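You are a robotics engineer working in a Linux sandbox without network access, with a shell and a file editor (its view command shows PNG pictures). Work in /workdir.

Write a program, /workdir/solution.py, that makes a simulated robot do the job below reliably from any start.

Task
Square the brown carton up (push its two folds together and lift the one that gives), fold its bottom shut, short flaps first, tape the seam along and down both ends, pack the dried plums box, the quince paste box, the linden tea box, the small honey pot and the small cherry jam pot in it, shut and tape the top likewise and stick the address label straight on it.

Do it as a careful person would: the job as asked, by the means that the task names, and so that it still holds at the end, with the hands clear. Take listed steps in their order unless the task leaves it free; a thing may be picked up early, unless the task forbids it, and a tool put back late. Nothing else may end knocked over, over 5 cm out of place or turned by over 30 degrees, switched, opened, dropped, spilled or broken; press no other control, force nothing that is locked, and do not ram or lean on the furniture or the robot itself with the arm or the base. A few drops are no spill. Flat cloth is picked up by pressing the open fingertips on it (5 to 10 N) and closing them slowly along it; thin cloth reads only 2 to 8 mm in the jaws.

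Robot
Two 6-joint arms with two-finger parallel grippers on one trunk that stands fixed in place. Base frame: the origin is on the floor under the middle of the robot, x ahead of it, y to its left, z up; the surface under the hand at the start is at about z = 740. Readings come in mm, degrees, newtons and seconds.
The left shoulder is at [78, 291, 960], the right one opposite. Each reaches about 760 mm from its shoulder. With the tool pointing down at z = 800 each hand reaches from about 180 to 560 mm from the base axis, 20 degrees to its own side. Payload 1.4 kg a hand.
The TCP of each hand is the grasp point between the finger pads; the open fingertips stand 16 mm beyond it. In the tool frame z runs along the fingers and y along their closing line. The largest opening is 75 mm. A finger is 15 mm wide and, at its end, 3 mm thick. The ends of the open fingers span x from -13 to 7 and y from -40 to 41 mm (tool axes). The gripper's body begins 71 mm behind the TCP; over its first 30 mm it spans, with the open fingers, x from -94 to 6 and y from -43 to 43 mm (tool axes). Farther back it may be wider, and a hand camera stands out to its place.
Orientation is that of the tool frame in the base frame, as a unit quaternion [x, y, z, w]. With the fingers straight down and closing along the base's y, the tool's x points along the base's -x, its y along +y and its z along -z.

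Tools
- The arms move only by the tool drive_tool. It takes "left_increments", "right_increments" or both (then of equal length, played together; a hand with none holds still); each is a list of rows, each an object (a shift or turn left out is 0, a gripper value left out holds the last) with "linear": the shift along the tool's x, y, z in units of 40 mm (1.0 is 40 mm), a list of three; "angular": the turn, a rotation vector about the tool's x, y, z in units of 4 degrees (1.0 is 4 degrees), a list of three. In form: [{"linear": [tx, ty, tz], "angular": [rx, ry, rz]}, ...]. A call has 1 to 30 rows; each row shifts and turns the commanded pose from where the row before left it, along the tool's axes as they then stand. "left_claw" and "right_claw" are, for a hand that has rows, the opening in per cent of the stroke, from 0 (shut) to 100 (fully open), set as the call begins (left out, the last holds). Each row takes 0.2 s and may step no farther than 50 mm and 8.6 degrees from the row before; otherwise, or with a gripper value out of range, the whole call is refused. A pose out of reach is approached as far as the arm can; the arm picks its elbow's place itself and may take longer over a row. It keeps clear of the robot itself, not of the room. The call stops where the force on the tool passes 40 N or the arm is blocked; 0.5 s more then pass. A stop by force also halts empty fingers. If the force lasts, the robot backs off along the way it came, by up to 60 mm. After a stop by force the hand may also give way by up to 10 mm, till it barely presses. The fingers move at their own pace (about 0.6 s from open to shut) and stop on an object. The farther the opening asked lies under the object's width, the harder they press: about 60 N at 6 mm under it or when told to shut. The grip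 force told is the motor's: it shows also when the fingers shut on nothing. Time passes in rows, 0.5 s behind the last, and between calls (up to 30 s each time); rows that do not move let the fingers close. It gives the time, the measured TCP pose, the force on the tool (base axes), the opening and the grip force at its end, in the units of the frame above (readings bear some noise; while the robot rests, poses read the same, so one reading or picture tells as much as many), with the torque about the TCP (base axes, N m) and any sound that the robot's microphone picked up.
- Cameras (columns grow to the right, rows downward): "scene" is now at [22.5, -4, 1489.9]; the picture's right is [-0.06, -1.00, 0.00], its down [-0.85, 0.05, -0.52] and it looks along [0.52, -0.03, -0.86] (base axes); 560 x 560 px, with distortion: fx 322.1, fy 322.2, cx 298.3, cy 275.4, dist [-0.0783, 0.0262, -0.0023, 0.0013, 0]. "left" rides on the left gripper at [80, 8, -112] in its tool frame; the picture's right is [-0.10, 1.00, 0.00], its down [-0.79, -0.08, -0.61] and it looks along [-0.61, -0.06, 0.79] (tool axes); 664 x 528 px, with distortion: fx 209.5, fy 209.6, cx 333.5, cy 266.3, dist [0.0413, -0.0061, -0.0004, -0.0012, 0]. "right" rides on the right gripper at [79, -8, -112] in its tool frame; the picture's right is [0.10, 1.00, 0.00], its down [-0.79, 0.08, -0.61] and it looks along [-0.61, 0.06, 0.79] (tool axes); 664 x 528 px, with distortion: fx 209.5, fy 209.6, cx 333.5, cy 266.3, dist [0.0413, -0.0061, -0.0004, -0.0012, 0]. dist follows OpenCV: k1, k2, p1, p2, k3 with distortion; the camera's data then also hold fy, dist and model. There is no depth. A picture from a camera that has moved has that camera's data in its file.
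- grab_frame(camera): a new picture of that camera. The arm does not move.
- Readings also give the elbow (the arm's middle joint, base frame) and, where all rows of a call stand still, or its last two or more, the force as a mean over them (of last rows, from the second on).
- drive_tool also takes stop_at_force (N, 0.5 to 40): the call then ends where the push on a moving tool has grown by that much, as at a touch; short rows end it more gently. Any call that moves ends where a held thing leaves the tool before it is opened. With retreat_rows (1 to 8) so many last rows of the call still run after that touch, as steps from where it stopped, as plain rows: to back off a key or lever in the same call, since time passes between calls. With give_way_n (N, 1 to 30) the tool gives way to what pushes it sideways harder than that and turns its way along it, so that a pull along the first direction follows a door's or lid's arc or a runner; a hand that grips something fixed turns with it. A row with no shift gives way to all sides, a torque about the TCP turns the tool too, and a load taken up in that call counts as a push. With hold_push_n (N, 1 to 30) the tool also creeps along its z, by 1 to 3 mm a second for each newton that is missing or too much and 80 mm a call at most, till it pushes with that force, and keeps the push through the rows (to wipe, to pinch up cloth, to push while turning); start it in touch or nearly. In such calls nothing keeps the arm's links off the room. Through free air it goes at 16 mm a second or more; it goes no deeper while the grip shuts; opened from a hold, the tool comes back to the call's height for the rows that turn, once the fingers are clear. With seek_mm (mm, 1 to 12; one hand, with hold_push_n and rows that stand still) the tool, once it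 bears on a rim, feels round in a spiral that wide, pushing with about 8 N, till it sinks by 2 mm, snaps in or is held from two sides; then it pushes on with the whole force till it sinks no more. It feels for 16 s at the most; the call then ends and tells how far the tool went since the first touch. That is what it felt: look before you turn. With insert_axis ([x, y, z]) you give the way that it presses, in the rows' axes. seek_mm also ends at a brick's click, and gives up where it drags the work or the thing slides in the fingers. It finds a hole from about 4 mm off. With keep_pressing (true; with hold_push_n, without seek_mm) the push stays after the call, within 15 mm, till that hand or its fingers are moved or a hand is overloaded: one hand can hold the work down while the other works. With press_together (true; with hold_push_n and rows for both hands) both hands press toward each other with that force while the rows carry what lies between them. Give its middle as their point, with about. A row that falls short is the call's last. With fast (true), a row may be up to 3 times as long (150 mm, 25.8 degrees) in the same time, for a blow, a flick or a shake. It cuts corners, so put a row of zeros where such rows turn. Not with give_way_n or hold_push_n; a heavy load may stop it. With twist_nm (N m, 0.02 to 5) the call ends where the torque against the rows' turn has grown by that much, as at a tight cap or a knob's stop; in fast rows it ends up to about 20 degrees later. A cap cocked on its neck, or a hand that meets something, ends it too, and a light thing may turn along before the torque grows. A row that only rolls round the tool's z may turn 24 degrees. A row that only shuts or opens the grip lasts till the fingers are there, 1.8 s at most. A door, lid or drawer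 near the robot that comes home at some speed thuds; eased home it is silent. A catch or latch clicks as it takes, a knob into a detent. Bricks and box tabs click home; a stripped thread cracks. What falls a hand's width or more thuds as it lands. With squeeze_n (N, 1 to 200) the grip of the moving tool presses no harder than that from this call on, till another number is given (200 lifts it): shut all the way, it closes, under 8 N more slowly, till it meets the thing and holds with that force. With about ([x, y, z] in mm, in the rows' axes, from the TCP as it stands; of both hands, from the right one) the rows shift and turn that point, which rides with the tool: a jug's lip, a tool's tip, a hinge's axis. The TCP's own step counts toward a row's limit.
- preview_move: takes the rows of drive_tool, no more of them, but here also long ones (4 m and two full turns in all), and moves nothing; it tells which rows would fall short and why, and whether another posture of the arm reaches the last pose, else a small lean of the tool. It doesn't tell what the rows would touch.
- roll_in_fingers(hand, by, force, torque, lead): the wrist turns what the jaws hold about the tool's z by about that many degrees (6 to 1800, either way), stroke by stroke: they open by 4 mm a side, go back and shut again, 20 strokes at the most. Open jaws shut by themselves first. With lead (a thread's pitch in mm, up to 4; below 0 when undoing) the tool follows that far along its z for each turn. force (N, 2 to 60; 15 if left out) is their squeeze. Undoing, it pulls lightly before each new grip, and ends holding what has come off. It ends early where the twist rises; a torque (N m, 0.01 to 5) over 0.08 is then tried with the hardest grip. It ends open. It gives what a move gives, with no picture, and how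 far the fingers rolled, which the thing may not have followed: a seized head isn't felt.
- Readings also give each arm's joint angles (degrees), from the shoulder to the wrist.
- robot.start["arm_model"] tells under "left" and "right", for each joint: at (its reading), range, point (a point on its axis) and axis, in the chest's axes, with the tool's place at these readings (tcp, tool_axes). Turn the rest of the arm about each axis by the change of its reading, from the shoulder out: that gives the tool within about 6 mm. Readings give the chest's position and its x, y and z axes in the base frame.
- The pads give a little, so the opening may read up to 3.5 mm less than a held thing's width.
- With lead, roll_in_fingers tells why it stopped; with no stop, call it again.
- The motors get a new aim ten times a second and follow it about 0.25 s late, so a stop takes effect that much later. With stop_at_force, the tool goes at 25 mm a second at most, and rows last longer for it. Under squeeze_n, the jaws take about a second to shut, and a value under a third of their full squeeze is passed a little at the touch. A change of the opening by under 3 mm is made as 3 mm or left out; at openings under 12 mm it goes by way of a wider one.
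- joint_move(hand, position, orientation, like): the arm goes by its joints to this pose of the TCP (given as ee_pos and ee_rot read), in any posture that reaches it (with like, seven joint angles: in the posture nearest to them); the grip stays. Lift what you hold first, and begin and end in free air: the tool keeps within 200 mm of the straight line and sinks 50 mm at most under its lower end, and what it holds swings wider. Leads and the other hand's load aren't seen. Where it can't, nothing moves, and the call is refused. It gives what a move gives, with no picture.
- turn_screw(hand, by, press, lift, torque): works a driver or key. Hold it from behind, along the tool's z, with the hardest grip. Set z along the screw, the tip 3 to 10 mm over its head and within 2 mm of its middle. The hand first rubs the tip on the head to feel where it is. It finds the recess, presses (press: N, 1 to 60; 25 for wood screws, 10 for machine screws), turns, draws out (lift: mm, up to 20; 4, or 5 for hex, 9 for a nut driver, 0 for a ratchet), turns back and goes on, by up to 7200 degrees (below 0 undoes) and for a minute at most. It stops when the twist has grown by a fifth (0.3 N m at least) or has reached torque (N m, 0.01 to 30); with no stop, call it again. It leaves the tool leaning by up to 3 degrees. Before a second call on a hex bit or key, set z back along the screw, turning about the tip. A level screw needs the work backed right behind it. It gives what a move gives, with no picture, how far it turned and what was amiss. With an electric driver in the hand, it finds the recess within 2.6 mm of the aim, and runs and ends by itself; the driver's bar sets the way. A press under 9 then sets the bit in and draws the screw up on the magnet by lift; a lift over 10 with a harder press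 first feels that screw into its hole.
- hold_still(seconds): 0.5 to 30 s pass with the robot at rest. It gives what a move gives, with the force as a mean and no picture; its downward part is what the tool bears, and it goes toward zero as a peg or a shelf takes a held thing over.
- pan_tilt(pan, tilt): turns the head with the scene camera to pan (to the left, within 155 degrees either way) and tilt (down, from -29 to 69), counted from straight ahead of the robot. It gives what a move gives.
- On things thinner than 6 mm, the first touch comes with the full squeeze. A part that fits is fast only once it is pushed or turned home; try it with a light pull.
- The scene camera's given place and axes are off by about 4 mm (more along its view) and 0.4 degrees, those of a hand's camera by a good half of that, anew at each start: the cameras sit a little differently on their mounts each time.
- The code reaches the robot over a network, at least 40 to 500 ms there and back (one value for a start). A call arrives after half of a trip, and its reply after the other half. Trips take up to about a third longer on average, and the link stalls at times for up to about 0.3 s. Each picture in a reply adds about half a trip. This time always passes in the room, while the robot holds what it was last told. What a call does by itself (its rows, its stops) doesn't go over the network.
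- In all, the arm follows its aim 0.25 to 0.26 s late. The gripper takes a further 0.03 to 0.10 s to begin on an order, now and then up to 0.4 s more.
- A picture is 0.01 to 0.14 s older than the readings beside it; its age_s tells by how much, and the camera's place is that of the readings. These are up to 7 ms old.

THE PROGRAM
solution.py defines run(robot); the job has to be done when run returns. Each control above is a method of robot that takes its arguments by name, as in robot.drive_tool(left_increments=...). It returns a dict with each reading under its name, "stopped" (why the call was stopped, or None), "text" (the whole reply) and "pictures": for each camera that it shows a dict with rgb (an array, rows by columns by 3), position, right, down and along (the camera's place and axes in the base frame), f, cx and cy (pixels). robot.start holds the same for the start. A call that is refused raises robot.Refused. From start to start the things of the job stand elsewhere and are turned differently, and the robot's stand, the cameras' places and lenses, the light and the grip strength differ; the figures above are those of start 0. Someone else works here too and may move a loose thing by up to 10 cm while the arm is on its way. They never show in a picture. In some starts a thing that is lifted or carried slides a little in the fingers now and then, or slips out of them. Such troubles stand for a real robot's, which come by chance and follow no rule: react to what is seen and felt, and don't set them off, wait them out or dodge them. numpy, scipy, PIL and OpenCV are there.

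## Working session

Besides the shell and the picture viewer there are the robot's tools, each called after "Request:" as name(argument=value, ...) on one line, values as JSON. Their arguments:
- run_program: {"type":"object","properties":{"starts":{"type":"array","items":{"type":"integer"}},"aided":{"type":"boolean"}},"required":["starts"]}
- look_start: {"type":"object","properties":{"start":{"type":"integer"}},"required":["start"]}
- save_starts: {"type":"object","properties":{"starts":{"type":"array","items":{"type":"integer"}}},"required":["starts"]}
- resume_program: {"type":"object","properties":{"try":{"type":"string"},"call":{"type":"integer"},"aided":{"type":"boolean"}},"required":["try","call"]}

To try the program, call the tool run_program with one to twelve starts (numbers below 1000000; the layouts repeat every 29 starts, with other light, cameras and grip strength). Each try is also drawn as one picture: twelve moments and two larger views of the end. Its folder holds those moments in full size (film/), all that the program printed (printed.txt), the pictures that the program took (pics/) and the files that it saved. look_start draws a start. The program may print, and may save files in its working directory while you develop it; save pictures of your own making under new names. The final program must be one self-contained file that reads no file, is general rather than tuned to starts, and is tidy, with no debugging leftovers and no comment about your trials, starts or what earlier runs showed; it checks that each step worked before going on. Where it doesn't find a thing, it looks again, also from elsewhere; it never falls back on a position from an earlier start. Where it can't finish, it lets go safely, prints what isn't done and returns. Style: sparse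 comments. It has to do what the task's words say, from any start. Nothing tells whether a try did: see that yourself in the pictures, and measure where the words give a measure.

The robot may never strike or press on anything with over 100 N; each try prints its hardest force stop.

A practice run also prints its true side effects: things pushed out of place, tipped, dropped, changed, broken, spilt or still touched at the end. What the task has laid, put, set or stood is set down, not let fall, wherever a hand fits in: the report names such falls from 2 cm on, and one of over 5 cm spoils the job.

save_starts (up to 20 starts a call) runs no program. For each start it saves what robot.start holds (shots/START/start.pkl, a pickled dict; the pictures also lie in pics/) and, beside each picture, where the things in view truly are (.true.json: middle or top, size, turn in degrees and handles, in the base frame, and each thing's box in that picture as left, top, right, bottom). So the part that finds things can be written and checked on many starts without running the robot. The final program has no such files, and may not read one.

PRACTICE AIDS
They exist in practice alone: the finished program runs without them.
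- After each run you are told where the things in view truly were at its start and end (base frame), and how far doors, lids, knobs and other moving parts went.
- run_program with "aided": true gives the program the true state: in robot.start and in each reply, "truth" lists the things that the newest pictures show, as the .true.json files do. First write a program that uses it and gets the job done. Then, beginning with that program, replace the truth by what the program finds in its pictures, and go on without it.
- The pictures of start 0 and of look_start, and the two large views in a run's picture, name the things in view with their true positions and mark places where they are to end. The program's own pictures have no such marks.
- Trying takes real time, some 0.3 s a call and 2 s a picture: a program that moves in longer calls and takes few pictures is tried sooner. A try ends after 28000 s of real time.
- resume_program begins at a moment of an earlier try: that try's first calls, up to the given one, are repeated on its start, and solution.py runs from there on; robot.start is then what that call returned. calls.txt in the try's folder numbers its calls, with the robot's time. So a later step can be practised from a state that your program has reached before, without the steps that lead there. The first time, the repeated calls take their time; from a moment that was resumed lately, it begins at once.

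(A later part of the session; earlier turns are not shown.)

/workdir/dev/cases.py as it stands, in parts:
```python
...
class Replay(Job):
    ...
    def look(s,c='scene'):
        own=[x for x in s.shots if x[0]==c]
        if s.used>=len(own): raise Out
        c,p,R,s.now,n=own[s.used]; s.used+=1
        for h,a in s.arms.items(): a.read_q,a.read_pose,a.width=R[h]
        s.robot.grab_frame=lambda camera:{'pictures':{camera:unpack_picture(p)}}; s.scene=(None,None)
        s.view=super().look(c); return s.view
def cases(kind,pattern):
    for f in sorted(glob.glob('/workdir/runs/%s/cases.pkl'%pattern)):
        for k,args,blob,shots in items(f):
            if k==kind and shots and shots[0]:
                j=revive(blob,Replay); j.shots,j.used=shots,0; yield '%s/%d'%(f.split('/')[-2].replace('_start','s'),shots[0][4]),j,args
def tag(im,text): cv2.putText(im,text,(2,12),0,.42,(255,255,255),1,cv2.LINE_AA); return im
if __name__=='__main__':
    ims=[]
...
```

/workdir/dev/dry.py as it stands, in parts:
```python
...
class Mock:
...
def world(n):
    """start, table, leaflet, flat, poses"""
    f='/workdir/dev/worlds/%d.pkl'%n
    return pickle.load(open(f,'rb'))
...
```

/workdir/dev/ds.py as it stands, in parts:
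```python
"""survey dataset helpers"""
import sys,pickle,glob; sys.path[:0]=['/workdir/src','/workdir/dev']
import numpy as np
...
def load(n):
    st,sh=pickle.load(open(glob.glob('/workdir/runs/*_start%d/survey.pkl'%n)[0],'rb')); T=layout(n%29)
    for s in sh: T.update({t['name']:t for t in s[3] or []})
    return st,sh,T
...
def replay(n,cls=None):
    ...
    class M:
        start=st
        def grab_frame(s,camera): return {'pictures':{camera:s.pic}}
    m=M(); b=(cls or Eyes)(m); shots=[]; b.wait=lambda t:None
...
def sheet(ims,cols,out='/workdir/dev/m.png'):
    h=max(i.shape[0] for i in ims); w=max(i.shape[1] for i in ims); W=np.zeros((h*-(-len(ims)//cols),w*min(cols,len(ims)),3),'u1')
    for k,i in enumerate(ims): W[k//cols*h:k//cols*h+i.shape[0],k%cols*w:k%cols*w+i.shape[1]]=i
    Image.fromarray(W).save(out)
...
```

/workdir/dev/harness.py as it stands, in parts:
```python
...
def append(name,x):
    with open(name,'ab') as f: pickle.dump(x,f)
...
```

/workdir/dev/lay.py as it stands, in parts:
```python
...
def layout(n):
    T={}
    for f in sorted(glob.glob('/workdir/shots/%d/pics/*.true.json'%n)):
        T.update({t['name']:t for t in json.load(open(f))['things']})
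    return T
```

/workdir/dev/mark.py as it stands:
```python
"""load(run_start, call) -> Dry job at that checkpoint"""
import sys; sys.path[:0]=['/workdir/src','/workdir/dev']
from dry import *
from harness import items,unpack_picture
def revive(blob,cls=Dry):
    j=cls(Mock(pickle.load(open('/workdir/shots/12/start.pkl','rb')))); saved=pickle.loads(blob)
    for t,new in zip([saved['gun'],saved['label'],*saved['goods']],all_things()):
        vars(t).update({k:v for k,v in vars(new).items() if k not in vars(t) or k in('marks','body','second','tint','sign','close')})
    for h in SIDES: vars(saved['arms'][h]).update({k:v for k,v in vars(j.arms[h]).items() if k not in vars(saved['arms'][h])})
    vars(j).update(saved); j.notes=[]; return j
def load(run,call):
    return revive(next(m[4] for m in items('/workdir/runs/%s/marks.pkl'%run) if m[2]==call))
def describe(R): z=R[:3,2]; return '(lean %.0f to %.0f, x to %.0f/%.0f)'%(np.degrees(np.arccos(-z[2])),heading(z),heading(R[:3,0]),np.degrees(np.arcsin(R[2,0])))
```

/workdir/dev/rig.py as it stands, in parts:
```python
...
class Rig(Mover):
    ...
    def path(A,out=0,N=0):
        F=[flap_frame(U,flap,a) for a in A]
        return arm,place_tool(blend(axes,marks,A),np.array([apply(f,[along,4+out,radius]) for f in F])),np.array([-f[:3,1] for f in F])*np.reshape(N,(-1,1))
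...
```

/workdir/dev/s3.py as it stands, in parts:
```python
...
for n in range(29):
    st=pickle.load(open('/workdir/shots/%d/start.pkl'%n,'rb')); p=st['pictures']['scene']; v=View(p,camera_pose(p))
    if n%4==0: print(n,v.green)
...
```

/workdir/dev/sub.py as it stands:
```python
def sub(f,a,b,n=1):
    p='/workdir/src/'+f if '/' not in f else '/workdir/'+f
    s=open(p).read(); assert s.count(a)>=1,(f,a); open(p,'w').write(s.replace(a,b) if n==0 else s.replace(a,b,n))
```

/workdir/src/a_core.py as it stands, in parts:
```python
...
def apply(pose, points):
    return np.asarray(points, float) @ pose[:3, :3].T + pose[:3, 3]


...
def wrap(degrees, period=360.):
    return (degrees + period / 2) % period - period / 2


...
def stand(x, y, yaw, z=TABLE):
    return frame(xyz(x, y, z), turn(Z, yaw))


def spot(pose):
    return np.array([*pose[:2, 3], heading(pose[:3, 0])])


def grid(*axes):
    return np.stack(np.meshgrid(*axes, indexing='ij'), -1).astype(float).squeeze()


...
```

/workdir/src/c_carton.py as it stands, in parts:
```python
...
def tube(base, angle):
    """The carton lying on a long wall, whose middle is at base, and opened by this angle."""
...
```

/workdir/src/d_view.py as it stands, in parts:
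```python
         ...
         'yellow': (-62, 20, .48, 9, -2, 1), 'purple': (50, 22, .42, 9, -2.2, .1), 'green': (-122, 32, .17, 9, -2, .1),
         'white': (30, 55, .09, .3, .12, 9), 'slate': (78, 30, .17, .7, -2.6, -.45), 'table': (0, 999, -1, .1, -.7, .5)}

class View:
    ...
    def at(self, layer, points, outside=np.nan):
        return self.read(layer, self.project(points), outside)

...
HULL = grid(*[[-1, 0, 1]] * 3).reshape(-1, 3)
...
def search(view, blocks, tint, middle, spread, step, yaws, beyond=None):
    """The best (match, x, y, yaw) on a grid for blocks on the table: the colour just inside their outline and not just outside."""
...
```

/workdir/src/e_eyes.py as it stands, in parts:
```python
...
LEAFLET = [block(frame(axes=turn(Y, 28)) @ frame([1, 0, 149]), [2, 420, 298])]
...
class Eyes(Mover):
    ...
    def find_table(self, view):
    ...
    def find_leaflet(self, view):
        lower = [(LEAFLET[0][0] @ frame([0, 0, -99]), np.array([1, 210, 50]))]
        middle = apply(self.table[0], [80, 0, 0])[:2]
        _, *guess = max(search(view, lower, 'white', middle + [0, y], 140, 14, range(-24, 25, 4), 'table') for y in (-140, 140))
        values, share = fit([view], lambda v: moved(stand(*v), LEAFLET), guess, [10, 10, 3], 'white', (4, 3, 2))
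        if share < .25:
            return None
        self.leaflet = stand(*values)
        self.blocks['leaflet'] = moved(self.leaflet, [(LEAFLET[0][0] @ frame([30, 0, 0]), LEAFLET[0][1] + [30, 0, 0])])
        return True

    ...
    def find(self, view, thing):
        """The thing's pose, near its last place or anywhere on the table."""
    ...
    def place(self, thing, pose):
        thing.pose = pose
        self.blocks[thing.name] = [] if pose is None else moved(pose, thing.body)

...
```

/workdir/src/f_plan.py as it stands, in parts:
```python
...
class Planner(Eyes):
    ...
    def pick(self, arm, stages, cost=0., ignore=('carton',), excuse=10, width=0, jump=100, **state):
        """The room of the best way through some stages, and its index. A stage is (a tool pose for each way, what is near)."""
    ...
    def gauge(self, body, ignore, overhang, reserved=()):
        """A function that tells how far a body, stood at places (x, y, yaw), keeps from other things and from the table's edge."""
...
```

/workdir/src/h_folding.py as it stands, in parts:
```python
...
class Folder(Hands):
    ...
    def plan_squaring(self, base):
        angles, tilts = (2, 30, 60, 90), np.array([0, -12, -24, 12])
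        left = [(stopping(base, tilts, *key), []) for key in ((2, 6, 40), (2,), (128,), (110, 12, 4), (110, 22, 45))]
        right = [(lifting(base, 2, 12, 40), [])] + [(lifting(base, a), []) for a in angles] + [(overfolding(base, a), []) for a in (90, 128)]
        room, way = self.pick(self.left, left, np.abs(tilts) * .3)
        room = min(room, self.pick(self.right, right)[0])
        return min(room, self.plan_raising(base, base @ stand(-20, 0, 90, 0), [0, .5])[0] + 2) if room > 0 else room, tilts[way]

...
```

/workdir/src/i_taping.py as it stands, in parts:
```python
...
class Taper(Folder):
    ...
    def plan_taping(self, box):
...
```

Request:
save_starts(starts=[120,121,122,123,124,125,126,127,128,129,130,131,132,133,134,135,136,137,138,139])

```text
shots/120: start.pkl, pics/000_scene.true.json, pics/000_right.true.json, pics/000_left.true.json
shots/121: start.pkl, pics/000_scene.true.json, pics/000_right.true.json, pics/000_left.true.json
shots/122: start.pkl, pics/000_scene.true.json, pics/000_right.true.json, pics/000_left.true.json
shots/123: start.pkl, pics/000_scene.true.json, pics/000_right.true.json, pics/000_left.true.json
shots/124: start.pkl, pics/000_scene.true.json, pics/000_right.true.json, pics/000_left.true.json
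shots/125: start.pkl, pics/000_scene.true.json, pics/000_right.true.json, pics/000_left.true.json
shots/126: start.pkl, pics/000_scene.true.json, pics/000_right.true.json, pics/000_left.true.json
shots/127: start.pkl, pics/000_scene.true.json, pics/000_right.true.json, pics/000_left.true.json
shots/128: start.pkl, pics/000_scene.true.json, pics/000_right.true.json, pics/000_left.true.json
shots/129: start.pkl, pics/000_scene.true.json, pics/000_right.true.json, pics/000_left.true.json
shots/130: start.pkl, pics/000_scene.true.json, pics/000_right.true.json, pics/000_left.true.json
shots/131: start.pkl, pics/000_scene.true.json, pics/000_right.true.json, pics/000_left.true.json
shots/132: start.pkl, pics/000_scene.true.json, pics/000_right.true.json, pics/000_left.true.json
shots/133: start.pkl, pics/000_scene.true.json, pics/000_right.true.json, pics/000_left.true.json
shots/134: start.pkl, pics/000_scene.true.json, pics/000_right.true.json, pics/000_left.true.json
shots/135: start.pkl, pics/000_scene.true.json, pics/000_right.true.json, pics/000_left.true.json
shots/136: start.pkl, pics/000_scene.true.json, pics/000_right.true.json, pics/000_left.true.json
shots/137: start.pkl, pics/000_scene.true.json, pics/000_right.true.json, pics/000_left.true.json
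shots/138: start.pkl, pics/000_scene.true.json, pics/000_right.true.json, pics/000_left.true.json
shots/139: start.pkl, pics/000_scene.true.json, pics/000_right.true.json, pics/000_left.true.json
```

Request:
save_starts(starts=[140,141,142,143,144,145,146,147,148,149,150,151,152,153,154,155,156,157,158,159])

```text
shots/140: start.pkl, pics/000_scene.true.json, pics/000_right.true.json, pics/000_left.true.json
shots/141: start.pkl, pics/000_scene.true.json, pics/000_right.true.json, pics/000_left.true.json
shots/142: start.pkl, pics/000_scene.true.json, pics/000_right.true.json, pics/000_left.true.json
shots/143: start.pkl, pics/000_scene.true.json, pics/000_right.true.json, pics/000_left.true.json
shots/144: start.pkl, pics/000_scene.true.json, pics/000_right.true.json, pics/000_left.true.json
shots/145: start.pkl, pics/000_scene.true.json, pics/000_right.true.json, pics/000_left.true.json
shots/146: start.pkl, pics/000_scene.true.json, pics/000_right.true.json, pics/000_left.true.json
shots/147: start.pkl, pics/000_scene.true.json, pics/000_right.true.json, pics/000_left.true.json
shots/148: start.pkl, pics/000_scene.true.json, pics/000_right.true.json, pics/000_left.true.json
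shots/149: start.pkl, pics/000_scene.true.json, pics/000_right.true.json, pics/000_left.true.json
shots/150: start.pkl, pics/000_scene.true.json, pics/000_right.true.json, pics/000_left.true.json
shots/151: start.pkl, pics/000_scene.true.json, pics/000_right.true.json, pics/000_left.true.json
shots/152: start.pkl, pics/000_scene.true.json, pics/000_right.true.json, pics/000_left.true.json
shots/153: start.pkl, pics/000_scene.true.json, pics/000_right.true.json, pics/000_left.true.json
shots/154: start.pkl, pics/000_scene.true.json, pics/000_right.true.json, pics/000_left.true.json
shots/155: start.pkl, pics/000_scene.true.json, pics/000_right.true.json, pics/000_left.true.json
shots/156: start.pkl, pics/000_scene.true.json, pics/000_right.true.json, pics/000_left.true.json
shots/157: start.pkl, pics/000_scene.true.json, pics/000_right.true.json, pics/000_left.true.json
shots/158: start.pkl, pics/000_scene.true.json, pics/000_right.true.json, pics/000_left.true.json
shots/159: start.pkl, pics/000_scene.true.json, pics/000_right.true.json, pics/000_left.true.json
```

```bash
cd /workdir; export OMP_NUM_THREADS=1 OPENBLAS_NUM_THREADS=1; cat dev/lay.py | head -20; sed -n '/def thing_truth/,$p' dev/ds.py; cat > dev/starts.py <<'EOF'
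"""perception on saved start pictures: python3 dev/starts.py [N...]"""
import sys; sys.path[:0]=['/workdir/src','/workdir/dev']
from cases import *
from ds import thing_err,thing_truth
import json
def first(n):
    st=pickle.load(open('/workdir/shots/%d/start.pkl'%n,'rb')); j=Job(Mock(st)); j.robot.grab_frame=lambda camera:{'pictures':{camera:st['pictures'][camera]}}
    return j,j.look()
def one(n):
    j,v=first(n); w=world(n%29); out=[]; T=layout(n%29)
    if not j.find_table(v): return n,['NO TABLE']
    d=np.r_[spot(j.table[0])-spot(w[1][0]),j.table[1][:2]-w[1][1][:2]]
    if np.abs(d).max()>25: out.append('table %s'%d)
    if not j.find_leaflet(v): out.append('NO LEAFLET'); j.leaflet=w[2]
    d=spot(j.leaflet)-spot(w[2])
    if np.abs(d*[1,1,4]).max()>20: out.append('leaflet %s'%d)
    j.table=w[1]; j.blocks['carton']=tube(w[3]@LOWER_WALL,2)
    for t in (j.gun,j.label,*sorted(j.goods,key=lambda t:t.round)):
        true=w[4][t.name]; seen=v.at(v.clear,np.vstack([apply(true@p,HULL*h) for p,h in t.marks]),0).mean()
        if seen<.97: j.place(t,true); continue
        p=j.find(v,t); j.place(t,true)
        if p is None: out.append('NO '+t.name); continue
        d=spot(p)-spot(true); d[2]=0 if t.round else wrap(d[2],360 if t in(j.gun,j.label) else 180)
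        if np.abs(d*[1,1,2]).max()>16: out.append('%s %s'%(t.name,d))
    return n,out
if __name__=='__main__':
    from multiprocessing import Pool
    L=[int(a) for a in sys.argv[1:]] or [*range(29),*range(100,160)]
    with Pool(2) as p:
        for n,out in p.imap(one,L):
            if out: print(n,*out,sep='; ',flush=True)
EOF
time timeout 560 python3 dev/starts.py
```

```text
import json,glob,pickle
def layout(n):
    T={}
    for f in sorted(glob.glob('/workdir/shots/%d/pics/*.true.json'%n)):
        T.update({t['name']:t for t in json.load(open(f))['things']})
    return T
def thing_truth(T,name):
    t=next((t for n,t in T.items() if n.endswith(name)),None)
    if t is None: return None
    p=stand(*t['centre'][:2],t['yaw'])
    return p@frame([-65.3,-16,0]) if 'gun' in name else p@frame(axes=turn(Z,90)) if 'label' in name else p
def thing_err(T,t):
    p=thing_truth(T,t.name)
    if p is None or t.pose is None: return None
    e=spot(t.pose)-spot(p); e[2]=0 if 'pot' in t.name else wrap(e[2],180 if 'box' in t.name else 360); return e
0; NO TABLE
4; NO TABLE
12; table [  17.4   -2.7   19.2 -131.2   65.2]
14; table [  6.2  80.1   0.5   3.4 -82.2]
18; table [  10.1 -386.5    0.6   -8.7 -388.5]; leaflet [  9.3 -94.7   0.3]
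20; table [  42.  -385.5    0.3  -40.5 -386.5]; leaflet [  1.5 -94.7   0.2]
22; table [  2.5  97.5   0.   -2.5 -97.5]
24; NO TABLE
100; table [   5.2 -103.9    0.3   -2.6 -102.7]
101; table [ -25.  265.    0.  -10. -290.]; NO LEAFLET; address label [-17.8 -15.4  -0.7]; dried plums box [-17.  -15.4  -0.1]; linden tea box [-18.8 -12.7  -0.2]; quince paste box [-19.5 -19.    1.4]
103; table [ -32.5 -220.     0.   -32.5 -210. ]; NO LEAFLET; tape gun [-17.3 -14.5   0.1]; honey pot [-16.6 -15.9   0. ]; cherry jam pot [-19.1 -14.    0. ]
107; table [  47.  -388.     0.3  -40.5 -384. ]; leaflet [  5.  -95.2   1. ]
110; table [ -16.4  177.8    0.5    4.3 -180.3]
111; table [   4.5  324.8   -0.3    6.9 -321.7]; NO LEAFLET
112; NO TABLE
114; table [ -17.5  315.2    0.6   -8.9 -338.9]; leaflet [-24.4  70.9   1.1]; linden tea box [-10.2 -17.5  -0.4]
115; NO TABLE
118; NO TABLE
120; table [  9.4 -56.2  -0.3   1.5 -65.7]
121; dried plums box [ -3.8 -19.1   0.3]
130; table [ -17.5  307.5    0.    -2.5 -332.5]; NO LEAFLET; address label [ -9.1 -17.   -0.3]; dried plums box [ -8.5 -16.7   0.1]; quince paste box [-10.2 -19.8   0.6]
136; table [  -8.  -393.     0.3    4.5 -384. ]; NO LEAFLET
140; NO TABLE
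141; NO TABLE
142; table [ 10.  -47.5   0.  -10.  -47.5]
145; table [   0.1 -231.3    0.3   -2.9 -225.4]
149; NO TABLE
153; leaflet [-34.1  22.8 -10.9]
155; table [ -2.1 -60.7   0.3  -5.7 -55.9]
159; NO LEAFLET
real	0m50.347s
user	1m36.824s
sys	0m1.310s
```

```bash
cd /workdir; export OMP_NUM_THREADS=1 OPENBLAS_NUM_THREADS=1; cat > /tmp/t7.py <<'EOF'
import sys; sys.path[:0]=['/workdir/src','/workdir/dev']
from starts import *
np.set_printoptions(precision=2)
R=[];ims=[]
for n in [*range(29),*range(100,160)]:
    j,v=first(n); w=world(n%29)
    def stats(P,pick):
        c=v.at(v.colour,P)[v.at(v.clear,P,0)>.9]
        if len(c)<30: return [np.nan]*3
        c=np.median(pick(c),0); return [np.degrees(np.arctan2(c[1],c[0])),np.hypot(*c[:2]),c[2]]
    P=apply(w[2]@LEAFLET[0][0],grid(0,np.arange(-180,181,6),np.arange(-135,-40,6)).reshape(-1,3))
    a=stats(P,lambda c:c[c[:,2]>np.percentile(c[:,2],50)])
    T=apply(w[1][0],grid(w[1][1][0]-np.arange(25,100,10),np.r_[-600:-380:10,380:600:10],0).reshape(-1,3))
    b=stats(T,lambda c:c[c[:,2]<np.percentile(c[:,2],30)])
    R.append([n,*a,*b,*v.green])
R=np.array(R); print(np.nanpercentile(R,[0,5,50,95,100],0)); print(R[np.argsort(R[:,3])[:6]])
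for n in R[np.argsort(R[:,3])[[0,1,2]],0].tolist()+R[np.argsort(R[:,9])[[0,-1]],0].tolist()+R[np.argsort(R[:,7]-R[:,8])[[0,-1]],0].tolist()+[153]:
    j,v=first(int(n)); ims.append(tag(np.clip(v.rgb-6,0,255).astype('u1')[80:370,80:500].copy(),str(n)))
sheet(ims,4)
EOF
timeout 400 python3 /tmp/t7.py
```

```text
[[   0.     29.82    0.17    0.02 -161.47    0.     -0.93   -0.2    -0.28    4.33]
 [   4.4    31.48    0.17    0.24 -129.56    0.01   -0.73   -0.18   -0.25    4.66]
 [ 115.     35.92    0.19    0.37  -58.67    0.02   -0.27   -0.11   -0.17    4.86]
 [ 154.6    42.69    0.19    0.49  105.33    0.04    0.01   -0.06   -0.11    5.06]
 [ 159.     46.77    0.19    0.54  145.19    0.08    0.16   -0.04   -0.08    5.12]]
[[103.    46.77   0.19   0.02  64.16   0.03  -0.93  -0.06  -0.19   4.94]
 [101.    45.86   0.19   0.18  64.75   0.02  -0.87  -0.11  -0.19   5.04]
 [146.    34.83   0.18   0.19 -40.27   0.01  -0.77  -0.09  -0.21   4.94]
 [159.    42.35   0.19   0.2  -57.29   0.08  -0.79  -0.15  -0.08   4.81]
 [111.    41.35   0.19   0.23  98.33   0.03  -0.6   -0.05  -0.28   4.84]
 [131.    34.11   0.17   0.26 -85.28   0.02  -0.42  -0.1   -0.13   5.12]]
```

View /workdir/dev/m.png

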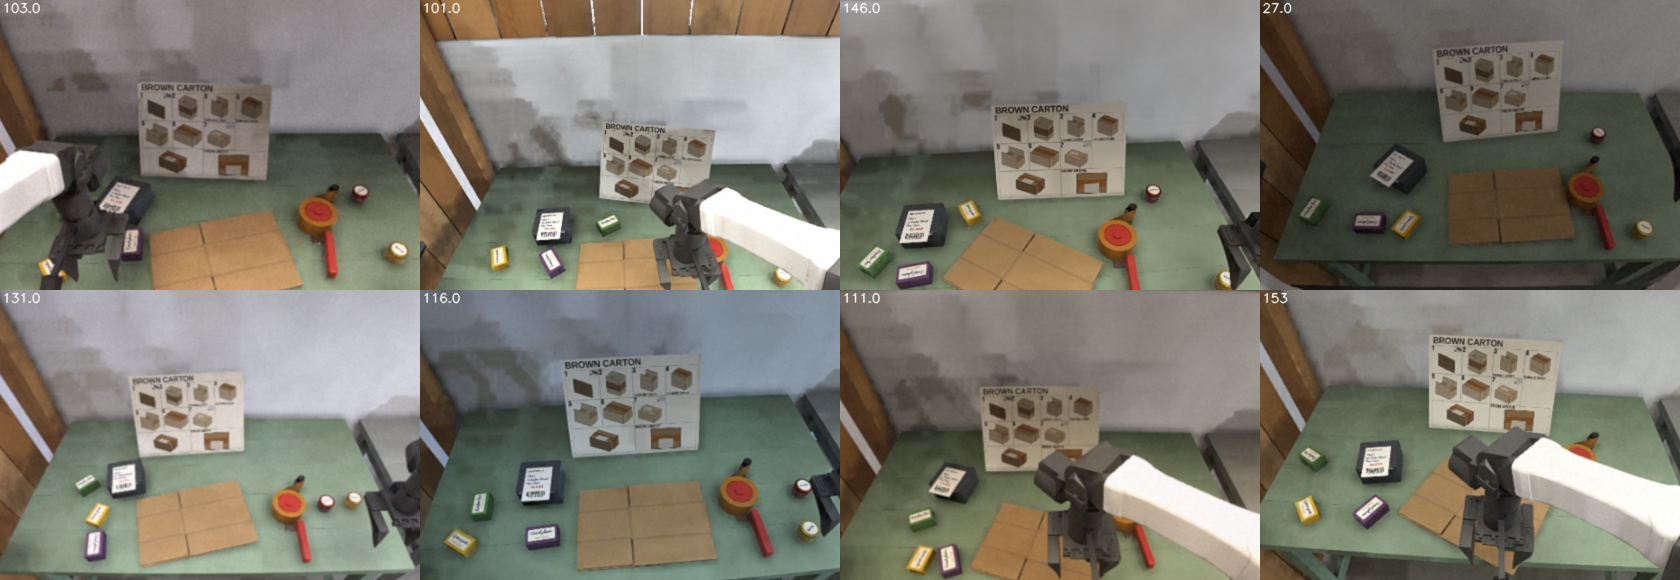

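```bash
cd /workdir; export OMP_NUM_THREADS=1 OPENBLAS_NUM_THREADS=1; cat > /tmp/e6.py <<'EOF'
import sys; sys.path.insert(0,'/workdir/dev')
from sub import sub
sub('d_view.py',"""'slate': (78, 30, .17, .7, -2.6, -.45), 'table': (0, 999, -1, .1, -.7, .5)}""","""'paper': (38, 35, .11, .3, -.7, 9), 'slate': (78, 30, .17, .7, -2.6, -.45),
         'table': (0, 999, -1, .1, -1.15, .5)}""")
sub('e_eyes.py',"search(view, lower, 'white',","search(view, lower, 'paper',")
sub('e_eyes.py',"guess, [10, 10, 3], 'white', (4, 3, 2))","guess, [10, 10, 3], 'paper', (4, 3, 2))")
EOF
python3 /tmp/e6.py; cat > /tmp/t8.py <<'EOF'
import sys; sys.path[:0]=['/workdir/src','/workdir/dev']
from cases import *
import e_eyes
F=e_eyes.fit
def fit(*a,**k): r=F(*a,**k); S.append(r[1]); return r
e_eyes.fit=fit; seen=set()
for name,j,args in cases('survey','0[89]*_start*'):
    n=int(name.split('s')[1].split('/')[0])
    if n in seen: continue
    seen.add(n); S=[]; w=world(n%29); v=j.look(); ok=j.find_table(v) and j.find_leaflet(v)
    print(n,ok and (np.r_[spot(j.table[0])-spot(w[1][0]),j.table[1][:2]-w[1][1][:2]].round().astype(int).tolist(),(spot(j.leaflet)-spot(w[2])).round().astype(int).tolist()),'%.2f'%S[0],end=' | ')
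EOF
timeout 500 python3 /tmp/t8.py; echo; timeout 200 python3 dev/starts.py | grep -v "TABLE" | sed 's/table \[[^]]*\]; //' | grep -v "; table" ; sed -n '/MARK 13/,/TROUBLE/p' runs/098_start4/log.txt | cut -c1-150
```

```text
0 ([-10, -1, 0, 7, 0], [0, 0, 0]) 0.53 | 1 ([0, -2, 0, -1, 3], [0, 0, 0]) 0.51 | 13 ([0, 0, 0, 0, 0], [0, 0, 0]) 0.55 | 2 ([0, 0, 0, 2, 2], [0, 0, 0]) 0.49 | 24 ([-2, 0, 0, 2, 0], [-2, -1, 1]) 0.49 | 25 ([0, 0, 0, 0, 0], [0, 0, 0]) 0.51 | 26 ([-2, -2, 0, 2, 2], [0, 0, 0]) 0.51 | 27 ([0, 0, 0, 0, 0], [0, 0, 0]) 0.51 | 28 ([-5, 0, 0, 5, 0], [0, 0, 0]) 0.44 | 3 ([-5, -3, 0, 3, 1], [0, 0, 0]) 0.54 | 5 ([-14, 0, 0, 14, 0], [-1, -3, 0]) 0.45 | 10 ([0, 1, 0, 0, 0], [0, 0, 0]) 0.51 | 11 ([-3, -1, -1, -1, 1], [0, 0, 0]) 0.49 | 14 ([-4, 0, -1, 1, 4], [0, -1, 0]) 0.50 | 15 ([-5, -3, 0, 7, 1], [0, 0, 0]) 0.48 | 16 ([-2, -2, 0, 2, 2], [0, -2, 0]) 0.49 | 17 ([-2, 0, 0, 2, 0], [0, 0, 0]) 0.51 | 18 ([2, 0, 0, -2, 0], [0, 0, 0]) 0.48 | 4 ([2, -1, 0, 4, -1], [0, 0, 0]) 0.57 | 6 ([-5, 0, 0, 5, 0], [0, 0, 0]) 0.49 | 7 ([0, -3, 0, 0, 2], [0, 0, 0]) 0.53 | 8 ([-6, 2, 0, 10, -1], [-1, 0, 1]) 0.48 | 9 ([-10, -2, 0, 10, 2], [0, 0, 0]) 0.55 | 12 ([0, 0, 0, 0, 0], [0, 0, 0]) 0.52 | 19 ([-13, 2, 0, 12, 2], [0, -3, 0]) 0.49 | 20 ([-13, 0, 0, 15, -1], [0, 0, 0]) 0.52 | 21 ([-10, -2, 0, 10, 2], [0, 0, 0]) 0.55 | 22 ([0, 0, 0, 0, 0], [0, 0, 0]) 0.51 | 35 ([5, -7, 0, 0, -2], [8, -6, 0]) 0.49 | 37 ([11, -3, 0, 12, 4], [14, -1, 1]) 0.48 | 43 ([0, -8, 0, 0, 2], [5, -5, 1]) 0.50 | 
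18; leaflet [  9.5 -94.9   0.4]
20; NO LEAFLET
101; NO LEAFLET; address label [-17.8 -15.4  -0.7]; dried plums box [-17.1 -15.5  -0.2]; linden tea box [-18.8 -12.7  -0.2]; quince paste box [-19.5 -19.    1.4]
103; leaflet [-21.6 -16.3  -0.1]; tape gun [-17.3 -14.5   0.1]; honey pot [-16.6 -15.9   0. ]; cherry jam pot [-19.1 -14.    0. ]
107; NO LEAFLET
111; NO LEAFLET
114; NO LEAFLET; linden tea box [-10.2 -17.5  -0.3]
121; dried plums box [ -3.8 -19.1   0.3]
130; NO LEAFLET; address label [ -9.1 -17.   -0.3]; dried plums box [ -8.5 -16.7   0.1]; quince paste box [-10.2 -19.8   0.6]
136; NO LEAFLET
159; NO LEAFLET
  211   363 MARK 13 square the carton up
  212   363   tube [357.8  85.6  29.8] 2 expected [357.6  85.6  29.9]
  212   363    truth base [359.0, 86.0, 742.0] 30.0 []
  228   404   drag [395.   20.6  29.8] [390. -70.  12.]
  233   415   tube [380.9   9.5  11. ] 2 expected [374.4   3.4  12. ]
  233   415    truth base [382.0, 10.0, 742.0] 11.0 []
  233   415 TROUBLE Trouble('there is no room to square the carton up') enough:43<lay_out:89<square_up:96<attempt:247
  238   427 MARK 13 square the carton up
  239   427   tube [380.9   9.5  10.9] 2 expected [380.9   9.5  11. ]
  239   427 TROUBLE Trouble('there is no room to square the carton up') enough:43<lay_out:89<square_up:96<attempt:247
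  244   438 MARK 13 square the carton up
  245   438   tube [380.9   9.5  10.9] 2 expected [380.9   9.5  10.9]
  245   438 TROUBLE Trouble('there is no room to square the carton up') enough:43<lay_out:89<square_up:96<attempt:247
  250   450 MARK 13 square the carton up
  251   450   tube [380.9   9.5  10.9] 2 expected [380.9   9.5  10.9]
  251   450 TROUBLE Trouble('there is no room to square the carton up') enough:43<lay_out:89<square_up:96<attempt:247
  256   460 MARK 13 square the carton up
  257   460   tube [380.9   9.5  10.9] 2 expected [380.9   9.5  10.9]
  257   460 TROUBLE Trouble('there is no room to square the carton up') enough:43<lay_out:89<square_up:96<attempt:247
  262   473 MARK 13 square the carton up
  263   473   tube [380.9   9.5  10.9] 2 expected [380.9   9.5  10.9]
  263   473 TROUBLE Trouble('there is no room to square the carton up') enough:43<lay_out:89<square_up:96<attempt:247
  268   487 MARK 13 square the carton up
  269   487   tube [380.9   9.5  10.9] 2 expected [380.9   9.5  10.9]
  269   487 TROUBLE Trouble('there is no room to square the carton up') enough:43<lay_out:89<square_up:96<attempt:247
```

```bash
cd /workdir; export OMP_NUM_THREADS=1 OPENBLAS_NUM_THREADS=1; cat > /tmp/t9.py <<'EOF'
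import sys; sys.path[:0]=['/workdir/src','/workdir/dev']
from mark import *
print('leaflets',[(n,spot(world(n)[2]).round().astype(int).tolist()) for n in sorted(range(29),key=lambda n:world(n)[2][0,3])[:8]])
j=load('098_start4',238); print(spot(j.leaflet),spot(j.table[0]),j.table[1],{t.name:spot(t.pose) for t in (j.gun,j.label,*j.goods)})
lee=j.gauge(FLAT_FOOT,['carton'],70)
P=j.pick; R=[]
def pick(*a,**k): r=P(*a,**k); R.append(r[0]); return r
j.pick=pick
for yaw in 0,12:
  print('yaw',yaw,' cells: leeway/left/right/raise')
  for x in range(360,500,30):
    row=[]
    for y in range(-220,20,30):
        R=[]; f=stand(x,y,yaw); j.plan_squaring(f@LOWER_WALL); row.append('%4.0f/%3.0f/%3.0f/%3s'%(lee(spot(f))[0],R[0],R[1],'%.0f'%max(R[2:]) if R[2:] else '-'))
    print(x,*row)
EOF
timeout 500 python3 /tmp/t9.py; ls runs/098_start4/pics | tail -3
```

```text
leaflets [(13, [605, 4, -15]), (4, [608, 75, 6]), (3, [631, 96, -15]), (22, [634, 131, 6]), (7, [655, -111, 11]), (28, [665, 136, 2]), (21, [673, 137, -5]), (17, [675, -5, 1])]
[608.5  74.6   6. ] [552.5  -7.5   0. ] [362.5 632.5   0.5] {'tape gun': array([ 249.6, -468.5,   50.4]), 'address label': array([427.4, 307. ,   3.1]), 'dried plums box': array([285.6, 343.4, 122. ]), 'linden tea box': array([478.3, 464.9,  20.2]), 'honey pot': array([ 448.4, -498.8, -179.9]), 'cherry jam pot': array([ 472.7, -403.2,   -0.1]), 'quince paste box': array([319.5, 520.6,  32.5])}
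yaw 0  cells: leeway/left/right/raise
360    0/ 13/ 12/-53    0/ 13/-11/  -    0/ 13/-29/  -    0/ 12/-29/  -   13/ 10/ -9/  -   41/-14/  8/  -   73/-28/ 14/  -   69/-33/ 14/  -
390    0/ 13/  2/ -1    0/ 13/ -2/  -    0/ 13/-20/  -    0/ 10/-28/  -   14/ -1/ -9/  -   41/-18/ 11/  -   73/-34/ 14/  -   69/-48/ 14/  -
420    0/ 13/ -7/  -    0/ 13/ -7/  -    0/ 13/  2/ 11    0/  6/ -8/  -   16/ -7/  7/  -   42/-22/ 14/  -   57/-33/ 14/  -   53/-49/ 14/  -
450    0/ 13/-25/  -    0/ 13/-16/  -    0/ 13/  7/ 11    0/  7/ 14/ 11   16/ -4/ 14/  -   28/-20/ 14/  -   25/-29/ 14/  -   22/-46/  9/  -
480    0/ 13/-24/  -    0/ 13/-16/  -    0/ 13/  7/ 11    0/  8/ 14/ 12   -0/ -7/ 14/  -   -2/-20/ 14/  -   -3/-25/ 10/  -   -5/-43/-11/  -
yaw 12  cells: leeway/left/right/raise
360    0/ 13/ -3/  -    0/ 13/ -3/  -    0/ 13/-16/  -    0/ 13/-19/  -    6/ 13/  1/-94   30/  4/ 14/-98   58/ -2/ 14/  -   52/-10/ 14/  -
390    0/ 13/-16/  -    0/ 13/ -7/  -    0/ 13/  6/ -9    0/ 13/  2/-34    7/ 11/ 14/-35   33/  6/ 14/ -9   59/ -8/ 14/  -   53/-14/ 14/  -
420    0/ 13/-25/  -    0/ 13/-13/  -    0/ 13/ 12/  7    0/ 13/ 14/  9    1/ 10/ 14/ 10   29/-13/ 14/  -   59/-23/ 14/  -   55/-35/ 14/  -
450    0/ 13/-15/  -    0/ 13/-12/  -    0/ 13/ 12/ 12    0/  8/ 14/ 11    0/ 10/ 14/ 12   25/-14/ 14/  -   32/-37/ 14/  -   23/-48/ 14/  -
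480    0/ 13/ -7/  -    0/ 13/ -7/  -    0/ 13/ -6/  -    0/  7/ -6/  -    0/ -4/ -1/  -    9/-22/ -1/  -    5/-36/ -5/  -   -2/-49/ -5/  -
307_right.png
308_scene.json
308_scene.png
```

```bash
cd /workdir; sed -n '/MARK 16/,/TROUBLE/p' runs/098_start37/log.txt | cut -c1-150 | tail -16; echo; sed -n '/MARK 27/,/TROUBLE/p' runs/098_start13/log.txt | cut -c1-150 | tail -12; echo; sed -n '/MARK 27/,/TROUBLE/p' runs/098_start19/log.txt | cut -c1-150 | tail -14;  grep -E "put tape gun|see tape gun" runs/098_start{4,13,19,37}/log.txt | cut -c1-110 | awk '!s[substr($0,40,60)]++'
```

```text
  358   611   box [465.7 -83.6  93.8] [86, 86, 37, 0] expected [459.7 -85.4  92.9] [86, 86, 37, 0]
  358   611    truth  
  359   613 MARK 17 fold the other long flap of the bottom
  360   613   box [465.8 -83.7  93.8] [86, 86, 37, 0] expected [465.7 -83.6  93.8] [86, 86, 37, 0]
  360   613    truth  
  360   613   ready room 13
  370   631   grip left 2.5
   TEXT 372 stopped in row 14 (left hand): the arm was blocked; the commanded pose is now the measured one
  372   638   resume stopped in row 14 (left hand): the arm was blocked swing:163<fold_long:254<attempt:247
  377   647 MARK 17 fold the other long flap of the bottom
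  382   655   box [472.1 -89.   94.8] [86, 86, 29, 43] expected [465.8 -83.7  93.8] [86, 86, 37, 37]
  382   655    truth  
  383   657 MARK 18 tape the bottom
  384   657   box [472.1 -89.1  94.8] [86, 86, 29, 43] expected [472.1 -89.   94.8] [86, 86, 29, 43]
  384   657    truth  
  384   657 TROUBLE Trouble('there is no room to work on the carton') enough:43<ready:232<tape_up:189<attempt:247

 1018  2143   grip left 2.5
 1026  2163   box [ 430.4 -209.8  119.6] [86, 86, 32, 0] expected [ 430. -210.  120.] [86, 86, 32, 0]
 1026  2163    truth  tube 90 [ 424.3 -190.1  804. ] x [  0.  -55.2 -83.4] z [ 28.1 -80.   53. ]
 1026  2163   ready room 10
 1039  2188   grip left 2.5
 1046  2205 MARK 27 fold the other long flap of the top
 1051  2216   box [ 431.  -209.5  120.1] [86, 86, 32, 37] expected [ 430.4 -209.8  119.6] [86, 86, 32, 37]
 1051  2216    truth  tube 90 [ 425.6 -190.6  804.1] x [ -0.  -54.7 -83.7] z [ 28.9 -80.1  52.4]
 1052  2218 MARK 28 tape the top
 1053  2218   box [ 431.  -209.6  120.1] [86, 86, 32, 37] expected [ 431.  -209.5  120.1] [86, 86, 32, 37]
 1053  2218    truth  tube 90 [ 425.6 -190.6  804.1] x [ -0.  -54.7 -83.7] z [ 28.9 -80.1  52.4]
 1053  2218 TROUBLE Trouble('there is no room to work on the carton') enough:43<ready:232<tape_up:189<attempt:247

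  879  1519 MARK 27 fold the other long flap of the top
  883  1525   box [ 498.9 -156.8  131.6] [86, 86, 37, 37] expected [ 497.9 -158.   130.9] [86, 86, 37, 37]
  883  1525    truth  
  884  1527 MARK 28 tape the top
  885  1527   box [ 498.9 -156.8  131.6] [86, 86, 37, 37] expected [ 498.9 -156.8  131.6] [86, 86, 37, 37]
  885  1527    truth  
  885  1527   ready room 11
  893  1549       l crease:272<tape_up:191<attempt:247 [520. -98. 920.] err [  0.   1. -18.   1.   1.  -0.] lag 21
  894  1550 MARK 28 tape the top
  898  1560   box [ 498.9 -156.7  131.6] [86, 86, 42, 48] expected [ 498.9 -156.8  131.6] [86, 86, 48, 48]
  898  1560    truth  
  898  1560   ready room 11
  898  1560   see tape gun [ 481.8 -640.1   44.2] err None
  898  1560 TROUBLE Trouble('there is no room to take the tape gun') enough:43<choose_grasp:87<tape_up:194<attempt:247
runs/098_start4/log.txt:   91   151   see tape gun [ 363.  -283.2  -13.9] err None
runs/098_start4/log.txt:  182   315   see tape gun [ 363.1 -283.3  -13.9] err None
runs/098_start4/log.txt:  197   338   put tape gun [ 245. -475.   50.]
runs/098_start4/log.txt:  210   361   see tape gun [ 249.6 -468.5   50.4] err [1.4 0.8 0.4]
runs/098_start13/log.txt:   90   159   see tape gun [ 290.8 -243.2    6.7] err None
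runs/098_start13/log.txt:  236   428   put tape gun [ 260. -355.  -70.]
runs/098_start13/log.txt:  250   455   see tape gun [ 260.  -355.5  -69.8] err [-1.6 -0.4  0.2]
runs/098_start13/log.txt:  505  1087   see tape gun [ 260.  -355.5  -69.8] err [-1.7 -0.4  0.2]
runs/098_start19/log.txt:   90   120   see tape gun [ 432.4 -369.5    0.3] err None
runs/098_start19/log.txt:  164   221   see tape gun [ 431.7 -369.4    0.3] err None
runs/098_start19/log.txt:  179   242   put tape gun [ 470. -640.   40.]
runs/098_start19/log.txt:  198   269   see tape gun [ 478.4 -638.8   39.6] err None
runs/098_start19/log.txt:  412   708   see tape gun [ 478.5 -638.9   39.6] err None
runs/098_start19/log.txt:  898  1560   see tape gun [ 481.8 -640.1   44.2] err None
runs/098_start19/log.txt:  904  1564   see tape gun [ 481.7 -640.2   44.1] err None
runs/098_start19/log.txt:  910  1569   see tape gun [ 481.6 -640.2   44.1] err None
runs/098_start19/log.txt:  922  1578   see tape gun [ 481.6 -640.2   44.2] err None
runs/098_start19/log.txt:  928  1582   see tape gun [ 481.6 -640.3   44.2] err None
runs/098_start37/log.txt:   94   131   see tape gun [ 586.7 -280.1   -4.6] err None
runs/098_start37/log.txt:  167   235   see tape gun [ 586.9 -280.1   -4.6] err None
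runs/098_start37/log.txt:  180   254   put tape gun [ 575. -310.  -80.]
runs/098_start37/log.txt:  197   280   see tape gun [ 576.  -308.6  -80.2] err None
```

```bash
cd /workdir; export OMP_NUM_THREADS=1 OPENBLAS_NUM_THREADS=1; cat > /tmp/t10.py <<'EOF'
import sys; sys.path[:0]=['/workdir/src','/workdir/dev']
from mark import *
j=load(sys.argv[1],int(sys.argv[2])); print(spot(j.leaflet),spot(j.table[0]),j.table[1],{t.name:spot(t.pose) for t in (j.gun,j.label,*j.goods) if t.pose is not None},spot(j.box),j.right.offset,j.left.offset)
lee=j.gauge(FOOT,['carton'],15,j.reserved)
P=j.pick; R=[]
def pick(*a,**k): r=P(*a,**k); R.append(r[0]); return r
j.pick=pick
for yaw in 120,138:
  print('yaw',yaw,' cells: leeway/right/roof/rest/total')
  for x in range(400,560,40):
    row=[]
    for y in range(-220,20,40):
        R=[]; f=stand(x,y,yaw,j.box[2,3]); r=j.plan_taping(f)[0]; R+=[np.nan]*2; row.append('%4.0f/%3.0f/%3.0f/%3.0f/%3.0f'%(lee(spot(f))[0],*R[:3],r))
    print(x,*[r.replace('nan','  -') for r in row])
EOF
timeout 500 python3 /tmp/t10.py 098_start37 383 > /tmp/o1 & timeout 500 python3 /tmp/t10.py 098_start13 1052; wait; cat /tmp/o1
```

```text
[604.3   4.3 -15.2] [530.  55.   0.] [345.  640.    0.5] {'tape gun': array([ 260., -355.,  -70.]), 'address label': array([424.2, 348.9, -26.4])} [ 431.  -209.5  120.1] [-0.2  0.4 -0.9  1.9 -0.8 -1.5] [-0.1  0.6  0.9 -1.8  0.  -0.1]
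yaw 120  cells: leeway/right/roof/rest/total
400   44/-112/  -/  -/-112   41/-115/  -/  -/-115   25/-118/  -/  -/-118   35/-121/  -/  -/-121   45/-125/  -/  -/-125   55/-129/  -/  -/-129
440   25/-21/  -/  -/-21   10/-22/  -/  -/-22   -2/-23/  -/  -/-23   -2/-24/  -/  -/-24    6/-25/  -/  -/-25   17/-26/  -/  -/-26
480   -2/ 13/  2/-11/-11  -10/ 13/ 18/ -9/ -9  -17/ 13/ 17/-20/-20  -20/  4/ 16/-37/-37  -15/ -9/  -/  -/ -9  -10/-11/  -/  -/-11
520  -18/ 13/ -5/-27/-27  -18/ 13/  1/-27/-27  -18/ 13/ 16/-31/-31  -21/-18/  -/  -/-18  -17/-39/  -/  -/-39  -20/-35/  -/  -/-35
yaw 138  cells: leeway/right/roof/rest/total
400   40/-143/  -/  -/-143   14/-169/  -/  -/-169   24/-169/  -/  -/-169   34/-160/  -/  -/-160   45/-125/  -/  -/-125   55/-119/  -/  -/-119
440   11/-104/  -/  -/-104   -9/-105/  -/  -/-105   -7/-107/  -/  -/-107   -2/-109/  -/  -/-109    6/-112/  -/  -/-112   17/-116/  -/  -/-116
480   -4/-16/  -/  -/-16  -19/-16/  -/  -/-16  -20/-16/  -/  -/-16  -20/-33/  -/  -/-33  -15/-45/  -/  -/-45  -10/-54/  -/  -/-54
520  -21/ -4/  -/  -/ -4  -21/  4/  7/ 10/  4  -20/-16/  -/  -/-16  -21/-54/  -/  -/-54  -21/-57/  -/  -/-57  -18/-57/  -/  -/-57
[850.   17.4  -2.4] [723.7  52.5  -0.7] [366.8 642.    0.5] {'tape gun': array([ 576. , -308.6,  -80.2]), 'address label': array([615. , 339.1,   8.4]), 'dried plums box': array([478.1, 333.9, 144.1]), 'linden tea box': array([501.7, 420.7, 137.7]), 'honey pot': array([ 515.6, -414.1,    0. ]), 'cherry jam pot': array([ 445.4, -473.1,   -0. ]), 'quince paste box': array([470.4, 521.5,  37.4])} [472.1 -89.   94.8] [-0.1  0.6 -0.2 -2.5 -0.5  3.1] [ 0.5  0.4 -1.1 -4.8  1.4  2.6]
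yaw 120  cells: leeway/right/roof/rest/total
400  -63/ 14/  -/  -/-15  -64/ 14/  -/  -/-33  -64/ 14/  -/  -/-16  -65/ 14/ 16/-26/-26  -65/ 14/ 16/-52/-52  -66/  2/ 16/-60/-60
440  -23/ 14/  -/  -/-40  -24/ 14/  -/  -/-44  -24/ 14/  -/  -/-39  -25/ 14/  -/  -/-15  -25/ 14/ 16/-62/-62  -26/  6/ 16/-64/-64
480    0/ 14/  -/  -/-71    0/ 14/  -/  -/-73    0/ 14/  -/  -/-58   15/ 14/  -/  -/-35   15/ 14/  -/  -/ -0   14/  5/ 16/-67/-67
520    0/ 11/  -/  -/-96    0/ 14/  -/  -/-97    0/ 14/  -/  -/-78   11/ 14/  -/  -/-55   43/ 13/  -/  -/-20   54/ -5/  -/  -/ -5
yaw 138  cells: leeway/right/roof/rest/total
400  -75/-96/  -/  -/-96  -75/-119/  -/  -/-119  -76/-119/  -/  -/-119  -76/-112/  -/  -/-112  -77/-82/  -/  -/-82  -77/-79/  -/  -/-79
440  -35/  3/  -/  -/-51  -35/ -0/  -/  -/-49  -36/ -0/  -/  -/-32  -36/  2/  -/  -/-13  -37/  3/ 16/  8/  3  -37/  3/ 16/  5/  3
480    0/ -5/  -/  -/-77    0/ -5/  -/  -/-78    3/ -5/  -/  -/-57    4/  4/  -/  -/-34    3/  7/  -/  -/ -8    3/  6/ 16/ -4/ -4
520    0/ -5/  -/  -/-98    0/ -5/  -/  -/-98    0/ -5/  -/  -/-81    0/ -5/  -/  -/-57   27/ -5/  -/  -/-37   43/ -5/  -/  -/ -5
```

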